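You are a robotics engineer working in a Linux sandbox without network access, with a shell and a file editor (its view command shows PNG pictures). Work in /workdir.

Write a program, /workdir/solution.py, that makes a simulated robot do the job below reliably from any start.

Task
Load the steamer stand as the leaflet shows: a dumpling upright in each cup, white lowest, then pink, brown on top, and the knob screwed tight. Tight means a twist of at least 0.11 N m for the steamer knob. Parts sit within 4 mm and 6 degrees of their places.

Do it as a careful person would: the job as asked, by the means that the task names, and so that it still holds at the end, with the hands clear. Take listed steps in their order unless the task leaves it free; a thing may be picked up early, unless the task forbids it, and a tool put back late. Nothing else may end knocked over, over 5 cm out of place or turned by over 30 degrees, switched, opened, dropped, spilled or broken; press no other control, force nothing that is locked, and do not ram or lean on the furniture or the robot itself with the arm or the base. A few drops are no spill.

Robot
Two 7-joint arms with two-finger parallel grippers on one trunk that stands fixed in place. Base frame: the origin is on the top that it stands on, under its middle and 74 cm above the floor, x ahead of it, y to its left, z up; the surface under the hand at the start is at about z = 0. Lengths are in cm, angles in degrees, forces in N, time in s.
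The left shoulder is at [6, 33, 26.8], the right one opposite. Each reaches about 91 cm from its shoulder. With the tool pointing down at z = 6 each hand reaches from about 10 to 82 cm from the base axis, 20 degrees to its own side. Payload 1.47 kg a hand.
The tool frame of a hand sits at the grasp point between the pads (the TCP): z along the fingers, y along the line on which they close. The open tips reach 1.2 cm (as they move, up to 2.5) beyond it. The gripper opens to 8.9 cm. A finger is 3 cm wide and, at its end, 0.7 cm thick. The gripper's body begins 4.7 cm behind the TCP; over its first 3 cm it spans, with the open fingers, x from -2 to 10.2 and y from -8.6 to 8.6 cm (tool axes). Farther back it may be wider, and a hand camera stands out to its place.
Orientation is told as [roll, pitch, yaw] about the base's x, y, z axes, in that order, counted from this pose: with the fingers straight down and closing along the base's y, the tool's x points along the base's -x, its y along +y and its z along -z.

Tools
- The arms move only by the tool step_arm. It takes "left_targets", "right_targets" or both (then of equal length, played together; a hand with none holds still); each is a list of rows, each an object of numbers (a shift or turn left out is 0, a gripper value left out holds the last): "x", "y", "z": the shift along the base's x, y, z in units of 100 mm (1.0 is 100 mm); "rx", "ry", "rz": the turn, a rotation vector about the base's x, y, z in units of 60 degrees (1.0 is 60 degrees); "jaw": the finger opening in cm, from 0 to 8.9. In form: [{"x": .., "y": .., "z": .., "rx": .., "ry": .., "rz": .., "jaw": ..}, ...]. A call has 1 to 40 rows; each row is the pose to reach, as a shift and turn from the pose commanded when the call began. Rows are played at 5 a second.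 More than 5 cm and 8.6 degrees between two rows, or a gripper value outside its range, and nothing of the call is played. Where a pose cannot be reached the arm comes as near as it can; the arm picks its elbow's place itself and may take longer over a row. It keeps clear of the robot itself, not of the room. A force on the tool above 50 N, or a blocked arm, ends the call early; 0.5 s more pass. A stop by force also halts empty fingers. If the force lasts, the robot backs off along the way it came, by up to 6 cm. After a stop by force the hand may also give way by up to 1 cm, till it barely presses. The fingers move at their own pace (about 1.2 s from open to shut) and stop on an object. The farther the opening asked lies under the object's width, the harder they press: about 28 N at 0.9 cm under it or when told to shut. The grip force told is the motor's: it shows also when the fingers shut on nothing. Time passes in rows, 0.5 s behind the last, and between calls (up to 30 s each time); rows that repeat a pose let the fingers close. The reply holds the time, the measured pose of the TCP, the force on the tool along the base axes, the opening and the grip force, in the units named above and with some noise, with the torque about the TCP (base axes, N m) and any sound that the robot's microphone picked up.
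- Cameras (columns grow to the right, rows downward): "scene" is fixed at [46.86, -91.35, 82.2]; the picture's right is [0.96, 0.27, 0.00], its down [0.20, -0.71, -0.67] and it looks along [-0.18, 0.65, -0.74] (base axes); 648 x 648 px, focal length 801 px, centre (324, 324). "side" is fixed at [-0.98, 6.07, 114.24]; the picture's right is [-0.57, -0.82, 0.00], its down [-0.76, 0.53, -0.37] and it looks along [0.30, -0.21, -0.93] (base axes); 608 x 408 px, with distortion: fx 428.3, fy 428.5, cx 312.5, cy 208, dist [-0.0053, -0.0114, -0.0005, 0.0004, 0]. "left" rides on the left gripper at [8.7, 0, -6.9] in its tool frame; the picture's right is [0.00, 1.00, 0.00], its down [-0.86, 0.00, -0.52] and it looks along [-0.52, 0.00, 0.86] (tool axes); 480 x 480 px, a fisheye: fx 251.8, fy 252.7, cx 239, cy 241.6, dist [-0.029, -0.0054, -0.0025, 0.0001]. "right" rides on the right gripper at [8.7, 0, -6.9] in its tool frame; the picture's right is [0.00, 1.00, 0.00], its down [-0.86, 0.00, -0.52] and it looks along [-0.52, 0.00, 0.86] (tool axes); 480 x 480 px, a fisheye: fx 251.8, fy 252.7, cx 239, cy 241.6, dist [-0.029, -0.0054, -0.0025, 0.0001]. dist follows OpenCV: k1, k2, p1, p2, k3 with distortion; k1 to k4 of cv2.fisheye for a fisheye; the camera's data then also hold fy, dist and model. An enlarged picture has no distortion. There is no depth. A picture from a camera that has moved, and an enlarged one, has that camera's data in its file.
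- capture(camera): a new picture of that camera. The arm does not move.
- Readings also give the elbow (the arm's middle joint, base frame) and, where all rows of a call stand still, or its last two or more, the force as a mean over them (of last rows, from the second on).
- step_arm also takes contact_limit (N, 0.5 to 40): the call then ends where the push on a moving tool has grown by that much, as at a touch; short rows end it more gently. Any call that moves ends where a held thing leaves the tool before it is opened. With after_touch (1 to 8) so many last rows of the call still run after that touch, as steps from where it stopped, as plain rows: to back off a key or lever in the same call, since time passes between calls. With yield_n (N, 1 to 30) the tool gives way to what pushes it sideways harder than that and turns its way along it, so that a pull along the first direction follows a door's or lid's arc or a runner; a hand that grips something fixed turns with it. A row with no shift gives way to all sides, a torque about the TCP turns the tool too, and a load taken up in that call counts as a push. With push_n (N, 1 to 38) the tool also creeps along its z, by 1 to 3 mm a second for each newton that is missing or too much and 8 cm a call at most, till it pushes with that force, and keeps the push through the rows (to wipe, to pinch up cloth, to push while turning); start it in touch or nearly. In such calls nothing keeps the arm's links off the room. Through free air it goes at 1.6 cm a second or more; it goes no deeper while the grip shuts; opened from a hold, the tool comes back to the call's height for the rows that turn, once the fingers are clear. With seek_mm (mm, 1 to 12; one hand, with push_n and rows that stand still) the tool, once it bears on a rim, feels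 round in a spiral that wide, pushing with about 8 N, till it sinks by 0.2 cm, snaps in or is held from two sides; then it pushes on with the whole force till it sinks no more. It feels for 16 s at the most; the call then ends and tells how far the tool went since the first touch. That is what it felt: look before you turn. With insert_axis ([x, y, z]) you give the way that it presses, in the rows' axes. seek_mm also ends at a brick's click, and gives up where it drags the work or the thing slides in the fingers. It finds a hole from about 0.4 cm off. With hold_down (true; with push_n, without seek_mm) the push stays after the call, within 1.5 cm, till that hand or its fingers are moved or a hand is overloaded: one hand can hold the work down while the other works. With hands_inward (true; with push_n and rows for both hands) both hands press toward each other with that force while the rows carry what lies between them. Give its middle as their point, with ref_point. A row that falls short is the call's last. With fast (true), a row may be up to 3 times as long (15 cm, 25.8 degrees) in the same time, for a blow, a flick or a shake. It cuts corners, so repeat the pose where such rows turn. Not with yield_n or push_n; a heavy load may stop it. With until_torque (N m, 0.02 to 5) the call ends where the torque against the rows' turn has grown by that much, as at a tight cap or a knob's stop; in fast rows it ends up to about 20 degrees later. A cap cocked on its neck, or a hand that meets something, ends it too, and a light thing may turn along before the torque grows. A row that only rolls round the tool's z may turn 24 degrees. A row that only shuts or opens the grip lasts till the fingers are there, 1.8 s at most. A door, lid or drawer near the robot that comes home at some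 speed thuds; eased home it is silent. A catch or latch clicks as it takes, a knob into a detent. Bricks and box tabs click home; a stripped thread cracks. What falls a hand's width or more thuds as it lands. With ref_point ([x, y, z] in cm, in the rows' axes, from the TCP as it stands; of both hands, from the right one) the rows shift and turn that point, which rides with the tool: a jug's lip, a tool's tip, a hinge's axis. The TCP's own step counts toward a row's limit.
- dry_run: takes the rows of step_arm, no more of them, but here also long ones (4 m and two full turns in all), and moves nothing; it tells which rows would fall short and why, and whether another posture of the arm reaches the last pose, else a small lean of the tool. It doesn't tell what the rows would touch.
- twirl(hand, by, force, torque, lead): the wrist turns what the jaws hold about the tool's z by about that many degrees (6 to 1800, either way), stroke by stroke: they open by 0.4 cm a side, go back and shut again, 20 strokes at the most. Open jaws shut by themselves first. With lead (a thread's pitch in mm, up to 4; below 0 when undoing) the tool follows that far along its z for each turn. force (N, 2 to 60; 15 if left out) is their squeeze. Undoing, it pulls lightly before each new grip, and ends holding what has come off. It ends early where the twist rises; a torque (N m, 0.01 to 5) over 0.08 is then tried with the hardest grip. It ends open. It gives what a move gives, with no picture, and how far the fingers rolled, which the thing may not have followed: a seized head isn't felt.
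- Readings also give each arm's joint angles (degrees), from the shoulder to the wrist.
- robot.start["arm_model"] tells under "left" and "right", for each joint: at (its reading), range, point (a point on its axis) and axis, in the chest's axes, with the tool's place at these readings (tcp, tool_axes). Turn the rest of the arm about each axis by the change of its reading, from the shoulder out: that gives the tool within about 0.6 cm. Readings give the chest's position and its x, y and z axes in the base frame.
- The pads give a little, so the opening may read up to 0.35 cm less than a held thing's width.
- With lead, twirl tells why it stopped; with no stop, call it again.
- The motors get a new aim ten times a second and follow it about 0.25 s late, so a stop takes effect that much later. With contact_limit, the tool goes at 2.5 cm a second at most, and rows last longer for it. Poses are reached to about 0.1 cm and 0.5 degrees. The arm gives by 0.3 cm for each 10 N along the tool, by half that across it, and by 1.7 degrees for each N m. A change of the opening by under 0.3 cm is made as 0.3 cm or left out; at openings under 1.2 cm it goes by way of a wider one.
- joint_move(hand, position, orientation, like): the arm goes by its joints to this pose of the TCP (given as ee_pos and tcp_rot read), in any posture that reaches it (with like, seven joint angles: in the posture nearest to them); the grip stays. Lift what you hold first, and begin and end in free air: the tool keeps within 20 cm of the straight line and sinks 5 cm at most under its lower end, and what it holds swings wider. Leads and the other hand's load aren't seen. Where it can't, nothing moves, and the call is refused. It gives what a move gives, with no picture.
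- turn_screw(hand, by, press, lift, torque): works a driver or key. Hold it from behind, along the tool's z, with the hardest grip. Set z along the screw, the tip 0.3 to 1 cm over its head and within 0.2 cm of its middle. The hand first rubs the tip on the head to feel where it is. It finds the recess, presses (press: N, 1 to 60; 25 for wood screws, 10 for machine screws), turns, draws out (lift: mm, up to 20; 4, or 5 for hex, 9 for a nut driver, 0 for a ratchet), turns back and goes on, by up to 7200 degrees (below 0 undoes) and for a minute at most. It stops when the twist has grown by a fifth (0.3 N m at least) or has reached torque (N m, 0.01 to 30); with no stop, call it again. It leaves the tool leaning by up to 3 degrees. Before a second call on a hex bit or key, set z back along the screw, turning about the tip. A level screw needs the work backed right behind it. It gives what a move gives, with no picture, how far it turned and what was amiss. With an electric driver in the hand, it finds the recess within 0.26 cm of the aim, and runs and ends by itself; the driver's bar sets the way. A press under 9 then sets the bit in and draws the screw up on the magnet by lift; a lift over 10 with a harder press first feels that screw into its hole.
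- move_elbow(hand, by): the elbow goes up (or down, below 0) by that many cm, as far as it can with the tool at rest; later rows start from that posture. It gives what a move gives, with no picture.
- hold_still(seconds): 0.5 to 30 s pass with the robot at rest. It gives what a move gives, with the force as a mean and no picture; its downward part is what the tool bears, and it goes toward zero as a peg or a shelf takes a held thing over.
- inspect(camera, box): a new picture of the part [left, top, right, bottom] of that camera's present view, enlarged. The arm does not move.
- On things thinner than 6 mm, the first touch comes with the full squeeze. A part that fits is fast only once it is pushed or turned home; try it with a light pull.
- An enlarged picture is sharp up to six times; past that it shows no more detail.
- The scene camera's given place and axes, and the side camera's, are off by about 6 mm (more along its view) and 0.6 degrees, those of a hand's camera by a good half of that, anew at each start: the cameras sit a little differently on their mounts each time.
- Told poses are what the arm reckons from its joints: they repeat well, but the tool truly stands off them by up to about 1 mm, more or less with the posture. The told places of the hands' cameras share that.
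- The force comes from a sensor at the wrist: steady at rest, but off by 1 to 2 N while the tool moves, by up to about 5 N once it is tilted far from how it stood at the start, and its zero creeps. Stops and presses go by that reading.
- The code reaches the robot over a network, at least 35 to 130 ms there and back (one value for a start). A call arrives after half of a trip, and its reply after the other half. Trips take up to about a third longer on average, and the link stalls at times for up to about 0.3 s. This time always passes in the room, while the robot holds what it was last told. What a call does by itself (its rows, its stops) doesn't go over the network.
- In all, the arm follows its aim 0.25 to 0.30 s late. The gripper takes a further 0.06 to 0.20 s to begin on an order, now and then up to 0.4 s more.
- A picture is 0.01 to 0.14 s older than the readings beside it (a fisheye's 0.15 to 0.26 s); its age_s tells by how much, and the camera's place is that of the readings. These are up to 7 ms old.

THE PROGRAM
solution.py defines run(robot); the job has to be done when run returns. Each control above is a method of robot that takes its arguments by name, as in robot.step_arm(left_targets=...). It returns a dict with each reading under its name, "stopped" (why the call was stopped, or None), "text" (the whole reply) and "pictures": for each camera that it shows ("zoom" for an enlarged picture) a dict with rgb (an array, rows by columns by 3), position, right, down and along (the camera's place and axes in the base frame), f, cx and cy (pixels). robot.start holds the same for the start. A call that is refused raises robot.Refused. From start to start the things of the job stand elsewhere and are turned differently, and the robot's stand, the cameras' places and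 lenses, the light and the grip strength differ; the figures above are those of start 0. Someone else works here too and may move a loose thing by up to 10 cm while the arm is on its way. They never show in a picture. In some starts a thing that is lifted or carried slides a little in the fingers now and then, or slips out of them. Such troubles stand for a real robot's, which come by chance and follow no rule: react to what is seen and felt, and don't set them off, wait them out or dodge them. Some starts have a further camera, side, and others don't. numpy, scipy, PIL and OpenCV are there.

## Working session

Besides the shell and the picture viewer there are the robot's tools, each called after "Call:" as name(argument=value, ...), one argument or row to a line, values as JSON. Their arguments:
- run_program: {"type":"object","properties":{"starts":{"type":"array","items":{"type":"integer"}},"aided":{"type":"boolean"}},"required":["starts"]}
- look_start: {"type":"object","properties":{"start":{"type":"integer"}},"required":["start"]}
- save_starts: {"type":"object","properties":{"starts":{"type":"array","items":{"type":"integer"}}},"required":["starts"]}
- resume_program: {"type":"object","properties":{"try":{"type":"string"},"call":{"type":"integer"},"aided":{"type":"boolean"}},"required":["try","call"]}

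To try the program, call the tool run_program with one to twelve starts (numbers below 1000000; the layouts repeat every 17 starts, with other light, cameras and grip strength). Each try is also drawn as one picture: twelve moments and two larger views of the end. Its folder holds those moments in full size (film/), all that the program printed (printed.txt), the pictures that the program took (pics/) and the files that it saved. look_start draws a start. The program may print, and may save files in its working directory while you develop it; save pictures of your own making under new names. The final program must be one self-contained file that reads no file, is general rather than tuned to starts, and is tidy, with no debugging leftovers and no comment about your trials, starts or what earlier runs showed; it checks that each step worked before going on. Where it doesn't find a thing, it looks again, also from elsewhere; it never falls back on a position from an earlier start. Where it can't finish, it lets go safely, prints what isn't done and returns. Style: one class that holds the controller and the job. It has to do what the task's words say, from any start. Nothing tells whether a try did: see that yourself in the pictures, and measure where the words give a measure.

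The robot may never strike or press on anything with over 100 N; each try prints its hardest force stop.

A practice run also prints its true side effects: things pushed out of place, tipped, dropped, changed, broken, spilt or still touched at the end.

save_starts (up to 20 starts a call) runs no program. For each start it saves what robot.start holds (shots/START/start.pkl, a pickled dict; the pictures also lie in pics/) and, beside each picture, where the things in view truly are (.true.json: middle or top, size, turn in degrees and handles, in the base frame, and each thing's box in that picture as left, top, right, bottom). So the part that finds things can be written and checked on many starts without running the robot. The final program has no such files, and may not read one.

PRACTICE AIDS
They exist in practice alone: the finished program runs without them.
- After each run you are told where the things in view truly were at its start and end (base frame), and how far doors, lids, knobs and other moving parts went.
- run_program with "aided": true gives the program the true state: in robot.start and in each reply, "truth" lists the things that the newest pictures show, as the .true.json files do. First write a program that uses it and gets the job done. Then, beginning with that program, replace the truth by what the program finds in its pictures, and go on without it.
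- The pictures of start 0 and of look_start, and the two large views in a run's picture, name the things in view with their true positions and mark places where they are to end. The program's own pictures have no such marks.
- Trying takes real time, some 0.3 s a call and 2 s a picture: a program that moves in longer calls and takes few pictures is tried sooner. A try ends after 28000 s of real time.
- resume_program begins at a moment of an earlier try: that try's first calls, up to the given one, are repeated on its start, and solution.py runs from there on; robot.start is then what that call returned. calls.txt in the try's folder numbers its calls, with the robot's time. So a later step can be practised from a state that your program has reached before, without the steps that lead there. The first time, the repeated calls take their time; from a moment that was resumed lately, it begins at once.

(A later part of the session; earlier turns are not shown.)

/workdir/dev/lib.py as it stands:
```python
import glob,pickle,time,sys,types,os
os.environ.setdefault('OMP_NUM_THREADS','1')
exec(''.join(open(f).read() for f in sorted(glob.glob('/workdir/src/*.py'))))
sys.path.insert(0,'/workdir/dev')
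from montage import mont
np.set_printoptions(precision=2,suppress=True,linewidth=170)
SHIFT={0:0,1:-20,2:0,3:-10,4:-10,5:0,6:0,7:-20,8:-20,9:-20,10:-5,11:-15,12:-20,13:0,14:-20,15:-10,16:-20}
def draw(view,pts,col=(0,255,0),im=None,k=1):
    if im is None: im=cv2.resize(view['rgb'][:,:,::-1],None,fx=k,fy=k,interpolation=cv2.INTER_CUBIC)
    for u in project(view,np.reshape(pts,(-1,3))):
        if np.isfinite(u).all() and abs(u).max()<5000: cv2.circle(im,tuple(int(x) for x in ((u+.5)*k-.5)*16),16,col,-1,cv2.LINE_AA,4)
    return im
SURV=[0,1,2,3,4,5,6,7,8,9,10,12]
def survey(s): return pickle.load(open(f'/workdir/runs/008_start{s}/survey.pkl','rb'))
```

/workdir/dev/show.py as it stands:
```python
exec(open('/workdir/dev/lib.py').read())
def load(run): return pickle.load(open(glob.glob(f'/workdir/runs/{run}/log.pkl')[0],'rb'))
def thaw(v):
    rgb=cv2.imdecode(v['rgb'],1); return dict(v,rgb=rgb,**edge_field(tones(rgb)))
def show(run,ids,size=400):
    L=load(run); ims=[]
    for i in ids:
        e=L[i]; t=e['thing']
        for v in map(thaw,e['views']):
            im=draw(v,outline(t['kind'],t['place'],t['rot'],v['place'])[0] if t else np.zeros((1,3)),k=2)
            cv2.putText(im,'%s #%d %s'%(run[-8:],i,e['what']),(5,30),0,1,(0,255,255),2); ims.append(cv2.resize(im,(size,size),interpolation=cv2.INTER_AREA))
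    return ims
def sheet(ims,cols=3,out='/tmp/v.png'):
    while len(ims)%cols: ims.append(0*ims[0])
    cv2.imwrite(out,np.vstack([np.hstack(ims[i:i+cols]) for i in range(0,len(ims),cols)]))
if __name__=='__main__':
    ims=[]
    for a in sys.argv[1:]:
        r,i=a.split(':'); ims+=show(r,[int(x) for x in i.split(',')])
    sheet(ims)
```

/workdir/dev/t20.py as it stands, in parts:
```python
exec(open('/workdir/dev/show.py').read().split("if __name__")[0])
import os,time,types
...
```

Call:
run_program(
  starts=[44,46,47,48,49,50],
  aided=true,
)

```text
start 44: the program ran to its end; ended at 1198 s after 930 calls; force stops 0; side effects: none; picture: runs/041_start44/film.png
truly, at the start (base frame, cm): steamer stand middle [26.4, -17.4, 8.1], turned -91.0 degrees; steamer plate middle [24.1, 2.2, 2.3], turned 2.0 degrees; white dumpling middle [24.7, -31.7, 1.6], turned -5.0 degrees; white dumpling middle [41.9, -29.7, 1.6], turned 79.0 degrees; white dumpling middle [31.5, -34.8, 1.6], turned -2.0 degrees; white dumpling middle [20.4, -47.1, 1.6], turned 13.0 degrees; steamer plate middle [42.3, 11.3, 2.3], turned -92.0 degrees; pink dumpling middle [16.6, -34.6, 1.6], turned -127.0 degrees; pink dumpling middle [32.3, -28.2, 1.6], turned 56.0 degrees; pink dumpling middle [45.8, -39.1, 2.0], turned 33.0 degrees; pink dumpling middle [47.6, -22.5, 1.6], turned 29.0 degrees; steamer plate middle [45.5, -7.2, 2.3], turned -50.0 degrees; brown dumpling middle [30.1, -41.4, 2.0], turned -154.0 degrees; brown dumpling middle [39.6, -39.6, 2.0], turned -87.0 degrees; brown dumpling middle [14.3, -41.7, 1.6], turned -178.0 degrees; brown dumpling middle [62.6, -51.9, 1.6], turned 92.0 degrees
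truly, at the end (base frame, cm): steamer stand middle [26.4, -17.4, 8.1], turned -95.0 degrees; steamer plate middle [26.4, -17.4, 3.5], turned -18.0 degrees; white dumpling middle [31.0, -18.8, 3.1], turned 55.0 degrees; white dumpling middle [21.9, -15.9, 3.1], turned 164.0 degrees; white dumpling middle [28.1, -13.0, 3.1], turned 82.0 degrees; white dumpling middle [24.9, -21.9, 3.1], turned -13.0 degrees; steamer plate middle [26.5, -17.4, 12.7], turned -108.0 degrees; pink dumpling middle [25.0, -21.7, 7.7], turned -134.0 degrees; pink dumpling middle [28.0, -12.7, 7.7], turned 136.0 degrees; pink dumpling middle [30.8, -18.7, 7.7], turned -82.0 degrees; pink dumpling middle [21.9, -15.8, 7.7], turned 64.0 degrees; steamer plate middle [26.4, -17.4, 8.1], turned -17.0 degrees; brown dumpling middle [28.1, -13.0, 12.3], turned -55.0 degrees; brown dumpling middle [22.0, -16.1, 12.3], turned -125.0 degrees; brown dumpling middle [25.1, -21.9, 12.3], turned -118.0 degrees; brown dumpling middle [30.8, -19.0, 12.3], turned -118.0 degrees
Setback: injected.
Setback: injected.
Setback: injected.
Setback: injected.
The steamer stand is loaded and its knob is tight.

start 46: the program ran to its end; ended at 541 s after 368 calls; force stops 0; side effects: none; picture: runs/041_start46/film.png
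truly, at the start (base frame, cm): steamer stand middle [19.0, -27.1, 8.1], turned -93.0 degrees; steamer plate middle [21.1, -6.8, 2.3], turned -119.0 degrees; white dumpling middle [24.3, -56.4, 2.0], turned 155.0 degrees; white dumpling middle [3.5, -56.0, 1.6], turned -110.0 degrees; white dumpling middle [31.3, -75.5, 1.6], turned -95.0 degrees; white dumpling middle [22.7, -38.0, 1.6], turned -25.0 degrees; steamer plate middle [44.4, -3.2, 2.3], turned -97.0 degrees; pink dumpling middle [56.8, -62.0, 1.6], turned -172.0 degrees; pink dumpling middle [44.2, -45.0, 1.6], turned -60.0 degrees; pink dumpling middle [19.9, -48.2, 1.6], turned 5.0 degrees; pink dumpling middle [27.1, -69.7, 2.0], turned -41.0 degrees; steamer plate middle [45.5, -22.2, 2.3], turned -50.0 degrees; brown dumpling middle [29.9, -44.3, 1.6], turned 42.0 degrees; brown dumpling middle [40.5, -68.5, 2.0], turned -27.0 degrees; brown dumpling middle [33.5, -62.0, 2.0], turned -102.0 degrees; brown dumpling middle [40.3, -62.2, 2.0], turned 60.0 degrees
truly, at the end (base frame, cm): steamer stand middle [21.5, -25.8, 8.1], turned -93.0 degrees; steamer plate middle [21.5, -25.8, 3.5], turned -107.0 degrees; white dumpling middle [24.3, -56.4, 2.0], turned 155.0 degrees; white dumpling middle [3.5, -56.0, 1.6], turned -110.0 degrees; white dumpling middle [31.3, -75.5, 1.6], turned -95.0 degrees; white dumpling middle [25.4, -27.8, 3.4], turned 146.0 degrees; steamer plate middle [44.4, -3.2, 2.3], turned -97.0 degrees; pink dumpling middle [56.8, -62.0, 1.6], turned -172.0 degrees; pink dumpling middle [44.2, -45.0, 1.6], turned -60.0 degrees; pink dumpling middle [19.9, -48.2, 1.6], turned 5.0 degrees; pink dumpling middle [27.1, -69.7, 2.0], turned -41.0 degrees; steamer plate middle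 [45.5, -22.2, 2.3], turned -50.0 degrees; brown dumpling middle [29.9, -44.3, 1.6], turned 42.0 degrees; brown dumpling middle [40.5, -68.5, 2.0], turned -27.0 degrees; brown dumpling middle [33.5, -62.0, 2.0], turned -102.0 degrees; brown dumpling middle [40.3, -62.2, 2.0], turned 60.0 degrees
Setback: injected.
Setback: injected.
Setback: the white dumpling is not where it was.
Setback: the fingers met something on their way to the white dumpling.
Setback: the white dumpling is not where it was.
Setback: the fingers met something on their way to the white dumpling.
Setback: the white dumpling is not where it was.
Setback: the fingers met something on their way to the white dumpling.
Not done: the white dumplings, plate 2, the pink dumplings, plate 3, the brown dumplings, the knob.

start 47: the program ran to its end; ended at 349 s after 264 calls; force stops 0; side effects: none; picture: runs/041_start47/film.png
truly, at the start (base frame, cm): steamer stand middle [19.0, -6.0, 8.1], turned -18.0 degrees; steamer plate middle [23.3, 12.6, 2.3], turned -91.0 degrees; white dumpling middle [44.5, -17.9, 1.6], turned -96.0 degrees; white dumpling middle [50.4, -17.0, 1.6], turned 149.0 degrees; white dumpling middle [17.3, -45.6, 1.6], turned -175.0 degrees; white dumpling middle [39.7, -55.2, 1.6], turned 126.0 degrees; steamer plate middle [51.3, 16.6, 2.3], turned -86.0 degrees; pink dumpling middle [33.4, -55.8, 1.6], turned -4.0 degrees; pink dumpling middle [26.5, -18.0, 1.6], turned 40.0 degrees; pink dumpling middle [62.2, -43.5, 1.6], turned 80.0 degrees; pink dumpling middle [24.5, -40.8, 2.0], turned 168.0 degrees; steamer plate middle [45.5, -2.2, 2.3], turned -50.0 degrees; brown dumpling middle [43.5, -24.0, 1.6], turned -19.0 degrees; brown dumpling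 middle [44.3, -37.7, 2.0], turned -67.0 degrees; brown dumpling middle [30.6, -43.9, 2.0], turned 88.0 degrees; brown dumpling middle [23.6, -25.5, 1.6], turned -111.0 degrees
truly, at the end (base frame, cm): steamer stand middle [19.1, -6.8, 8.1], turned -18.0 degrees; steamer plate middle [19.1, -6.8, 3.5], turned 154.0 degrees; white dumpling middle [44.5, -17.9, 1.6], turned -96.0 degrees; white dumpling middle [50.4, -17.0, 1.6], turned 149.0 degrees; white dumpling middle [17.3, -45.6, 1.6], turned -175.0 degrees; white dumpling middle [39.7, -55.2, 1.6], turned 126.0 degrees; steamer plate middle [51.3, 16.6, 2.3], turned -86.0 degrees; pink dumpling middle [33.4, -55.8, 1.6], turned -4.0 degrees; pink dumpling middle [26.5, -18.0, 1.6], turned 40.0 degrees; pink dumpling middle [62.2, -43.5, 1.6], turned 80.0 degrees; pink dumpling middle [24.5, -40.8, 2.0], turned 168.0 degrees; steamer plate middle [45.5, -2.2, 2.3], turned -50.0 degrees; brown dumpling middle [43.5, -24.0, 1.6], turned -19.0 degrees; brown dumpling middle [44.3, -37.7, 2.0], turned -67.0 degrees; brown dumpling middle [30.6, -43.9, 2.0], turned 88.0 degrees; brown dumpling middle [23.7, -25.5, 1.6], turned -115.0 degrees
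Setback: injected.
Setback: the hand fell short of its aim.
Setback: injected.
Setback: the stand is not where it was.
Setback: the stand is not where it was.
Setback: the stand is not where it was.
Setback: the stand is not where it was.
Setback: the stand is not where it was.
Setback: the stand is not where it was.
Setback: the stand is not where it was.
Not done: the white dumplings, plate 2, the pink dumplings, plate 3, the brown dumplings, the knob.

start 48: the program ran to its end; ended at 565 s after 404 calls; force stops 0; side effects: none; picture: runs/041_start48/film.png
truly, at the start (base frame, cm): steamer stand middle [23.3, -35.1, 8.1], turned 101.0 degrees; steamer plate middle [18.0, -7.7, 2.3], turned 46.0 degrees; white dumpling middle [27.3, -69.8, 2.0], turned 179.0 degrees; white dumpling middle [10.7, -46.9, 1.6], turned 20.0 degrees; white dumpling middle [31.2, -77.0, 1.6], turned -141.0 degrees; white dumpling middle [5.3, -54.6, 1.6], turned 102.0 degrees; steamer plate middle [42.0, -5.1, 2.3], turned -54.0 degrees; pink dumpling middle [39.1, -65.2, 2.0], turned -50.0 degrees; pink dumpling middle [42.3, -54.8, 2.0], turned -144.0 degrees; pink dumpling middle [25.3, -47.1, 1.6], turned 103.0 degrees; pink dumpling middle [30.1, -60.5, 2.0], turned -22.0 degrees; steamer plate middle [41.2, -27.5, 2.3], turned 176.0 degrees; brown dumpling middle [62.1, -64.1, 1.6], turned -97.0 degrees; brown dumpling middle [20.5, -56.1, 1.6], turned -152.0 degrees; brown dumpling middle [54.8, -69.1, 1.6], turned -104.0 degrees; brown dumpling middle [45.9, -42.6, 1.6], turned 136.0 degrees
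truly, at the end (base frame, cm): steamer stand middle [23.4, -34.9, 8.1], turned 102.0 degrees; steamer plate middle [18.0, -7.7, 2.3], turned 46.0 degrees; white dumpling middle [20.1, -38.2, 4.4], turned 38.0 degrees; white dumpling middle [18.3, -35.7, 3.3], turned 55.0 degrees; white dumpling middle [31.2, -77.0, 1.6], turned -141.0 degrees; white dumpling middle [22.0, -30.5, 3.1], turned -147.0 degrees; steamer plate middle [42.0, -5.1, 2.3], turned -54.0 degrees; pink dumpling middle [39.1, -65.2, 2.0], turned -50.0 degrees; pink dumpling middle [42.3, -54.8, 2.0], turned -144.0 degrees; pink dumpling middle [25.3, -47.1, 1.6], turned 103.0 degrees; pink dumpling middle [30.1, -60.5, 2.0], turned -22.0 degrees; steamer plate middle [23.4, -34.8, 3.5], turned -163.0 degrees; brown dumpling middle [62.1, -64.1, 1.6], turned -97.0 degrees; brown dumpling middle [20.5, -56.1, 1.6], turned -152.0 degrees; brown dumpling middle [54.8, -69.1, 1.6], turned -104.0 degrees; brown dumpling middle [45.9, -42.6, 1.6], turned 136.0 degrees
Setback: injected.
Setback: the white dumpling is not where it was.
Setback: the stand is not where it was.
Setback: the white dumpling is not where it was.
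Setback: the white dumpling is not where it was.
Setback: the hand has no way to the white dumpling.
Setback: the white dumpling is not where it was.
Setback: the white dumpling is not where it was.
Setback: the white dumpling is not where it was.
Not done: the white dumplings, plate 2, the pink dumplings, plate 3, the brown dumplings, the knob.

start 49: the program ran to its end; ended at 1812 s after 1337 calls; force stops 0; side effects: none; picture: runs/041_start49/film.png
truly, at the start (base frame, cm): steamer stand middle [24.1, -12.2, 8.1], turned -45.0 degrees; steamer plate middle [27.3, 7.7, 2.3], turned -90.0 degrees; white dumpling middle [31.9, -30.3, 1.6], turned -29.0 degrees; white dumpling middle [35.6, -36.8, 1.6], turned 141.0 degrees; white dumpling middle [57.0, -64.6, 1.6], turned 147.0 degrees; white dumpling middle [25.7, -58.4, 2.0], turned 13.0 degrees; steamer plate middle [46.3, 6.0, 2.3], turned -93.0 degrees; pink dumpling middle [7.5, -45.3, 1.6], turned 137.0 degrees; pink dumpling middle [43.0, -34.8, 1.6], turned -137.0 degrees; pink dumpling middle [25.5, -30.0, 1.6], turned -29.0 degrees; pink dumpling middle [47.4, -28.7, 1.6], turned -166.0 degrees; steamer plate middle [45.5, -12.2, 2.3], turned -50.0 degrees; brown dumpling middle [37.1, -51.7, 2.0], turned -100.0 degrees; brown dumpling middle [27.6, -51.9, 2.0], turned 11.0 degrees; brown dumpling middle [27.9, -66.2, 1.6], turned 93.0 degrees; brown dumpling middle [41.2, -44.9, 2.0], turned -56.0 degrees
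truly, at the end (base frame, cm): steamer stand middle [24.0, -12.4, 8.1], turned -51.0 degrees; steamer plate middle [24.0, -12.4, 3.5], turned -1.0 degrees; white dumpling middle [24.2, -7.8, 3.1], turned -34.0 degrees; white dumpling middle [28.5, -12.3, 3.1], turned -2.0 degrees; white dumpling middle [24.0, -17.1, 3.1], turned 73.0 degrees; white dumpling middle [19.2, -12.3, 3.1], turned 103.0 degrees; steamer plate middle [24.0, -12.4, 12.7], turned 88.0 degrees; pink dumpling middle [23.9, -16.9, 7.7], turned -156.0 degrees; pink dumpling middle [19.4, -12.3, 7.7], turned -36.0 degrees; pink dumpling middle [28.6, -12.5, 7.7], turned -8.0 degrees; pink dumpling middle [24.2, -7.8, 7.7], turned -137.0 degrees; steamer plate middle [24.0, -12.4, 8.1], turned -92.0 degrees; brown dumpling middle [24.1, -7.8, 12.3], turned -46.0 degrees; brown dumpling middle [28.6, -12.5, 12.3], turned 24.0 degrees; brown dumpling middle [19.5, -12.1, 12.3], turned 66.0 degrees; brown dumpling middle [23.8, -17.0, 12.3], turned -109.0 degrees
Setback: the plate is not where it was.
Setback: injected.
Setback: injected.
Setback: injected.
Setback: injected.
Setback: the right arm was stopped: stopped (right hand): the held thing left the tool; the commanded pose is 
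Setback: injected.
Setback: the white dumpling is not where it was.
Setback: injected.
Setback: the fingers met something on their way to the knob.
Setback: the fingers did not get hold of the knob.
Setback: the knob is not where it was.
Not done: the white dumplings.

start 50: the program ran to its end; ended at 1221 s after 941 calls; force stops 0; side effects: none; picture: runs/041_start50/film.png
truly, at the start (base frame, cm): steamer stand middle [27.5, -36.4, 8.1], turned -88.0 degrees; steamer plate middle [11.4, -16.6, 2.3], turned 10.0 degrees; white dumpling middle [16.4, -31.6, 1.6], turned 34.0 degrees; white dumpling middle [48.5, -61.9, 2.0], turned -59.0 degrees; white dumpling middle [9.0, -61.4, 1.6], turned -89.0 degrees; white dumpling middle [33.1, -62.7, 2.0], turned 177.0 degrees; steamer plate middle [43.6, -2.3, 2.3], turned -82.0 degrees; pink dumpling middle [17.9, -64.3, 1.6], turned 112.0 degrees; pink dumpling middle [30.4, -55.9, 2.0], turned 164.0 degrees; pink dumpling middle [36.1, -47.2, 1.6], turned -125.0 degrees; pink dumpling middle [31.5, -75.8, 1.6], turned -3.0 degrees; steamer plate middle [45.5, -22.2, 2.3], turned -50.0 degrees; brown dumpling middle [16.0, -45.3, 1.6], turned 177.0 degrees; brown dumpling middle [66.3, -59.8, 1.6], turned 46.0 degrees; brown dumpling middle [9.8, -44.3, 1.6], turned -141.0 degrees; brown dumpling middle [60.1, -69.4, 1.6], turned -63.0 degrees
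truly, at the end (base frame, cm): steamer stand middle [27.0, -36.2, 8.1], turned -87.0 degrees; steamer plate middle [27.1, -36.2, 8.1], turned 35.0 degrees; white dumpling middle [29.7, -40.0, 3.1], turned 43.0 degrees; white dumpling middle [23.3, -38.8, 3.1], turned -38.0 degrees; white dumpling middle [24.4, -32.4, 3.1], turned 19.0 degrees; white dumpling middle [30.8, -33.6, 3.1], turned -139.0 degrees; steamer plate middle [27.1, -36.2, 12.7], turned -54.0 degrees; pink dumpling middle [23.2, -38.7, 7.7], turned 84.0 degrees; pink dumpling middle [24.4, -32.5, 7.7], turned -68.0 degrees; pink dumpling middle [30.9, -33.5, 7.7], turned -70.0 degrees; pink dumpling middle [29.7, -40.0, 7.7], turned -64.0 degrees; steamer plate middle [27.0, -36.3, 3.5], turned -145.0 degrees; brown dumpling middle [30.7, -33.5, 12.3], turned -107.0 degrees; brown dumpling middle [23.2, -39.0, 12.3], turned 150.0 degrees; brown dumpling middle [24.3, -32.4, 12.3], turned -82.0 degrees; brown dumpling middle [29.8, -40.3, 12.3], turned 75.0 degrees
Setback: injected.
Setback: injected.
Setback: injected.
Setback: injected.
Setback: the stand is not where it was.
Setback: injected.
Setback: injected.
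Setback: the knob is not on the rod.
Setback: the knob is not on the rod.
Setback: the knob is not on the rod.
Setback: the knob is not on the rod.
Setback: the knob is not on the rod.
Setback: the knob is not on the rod.
Not done: the knob.
```

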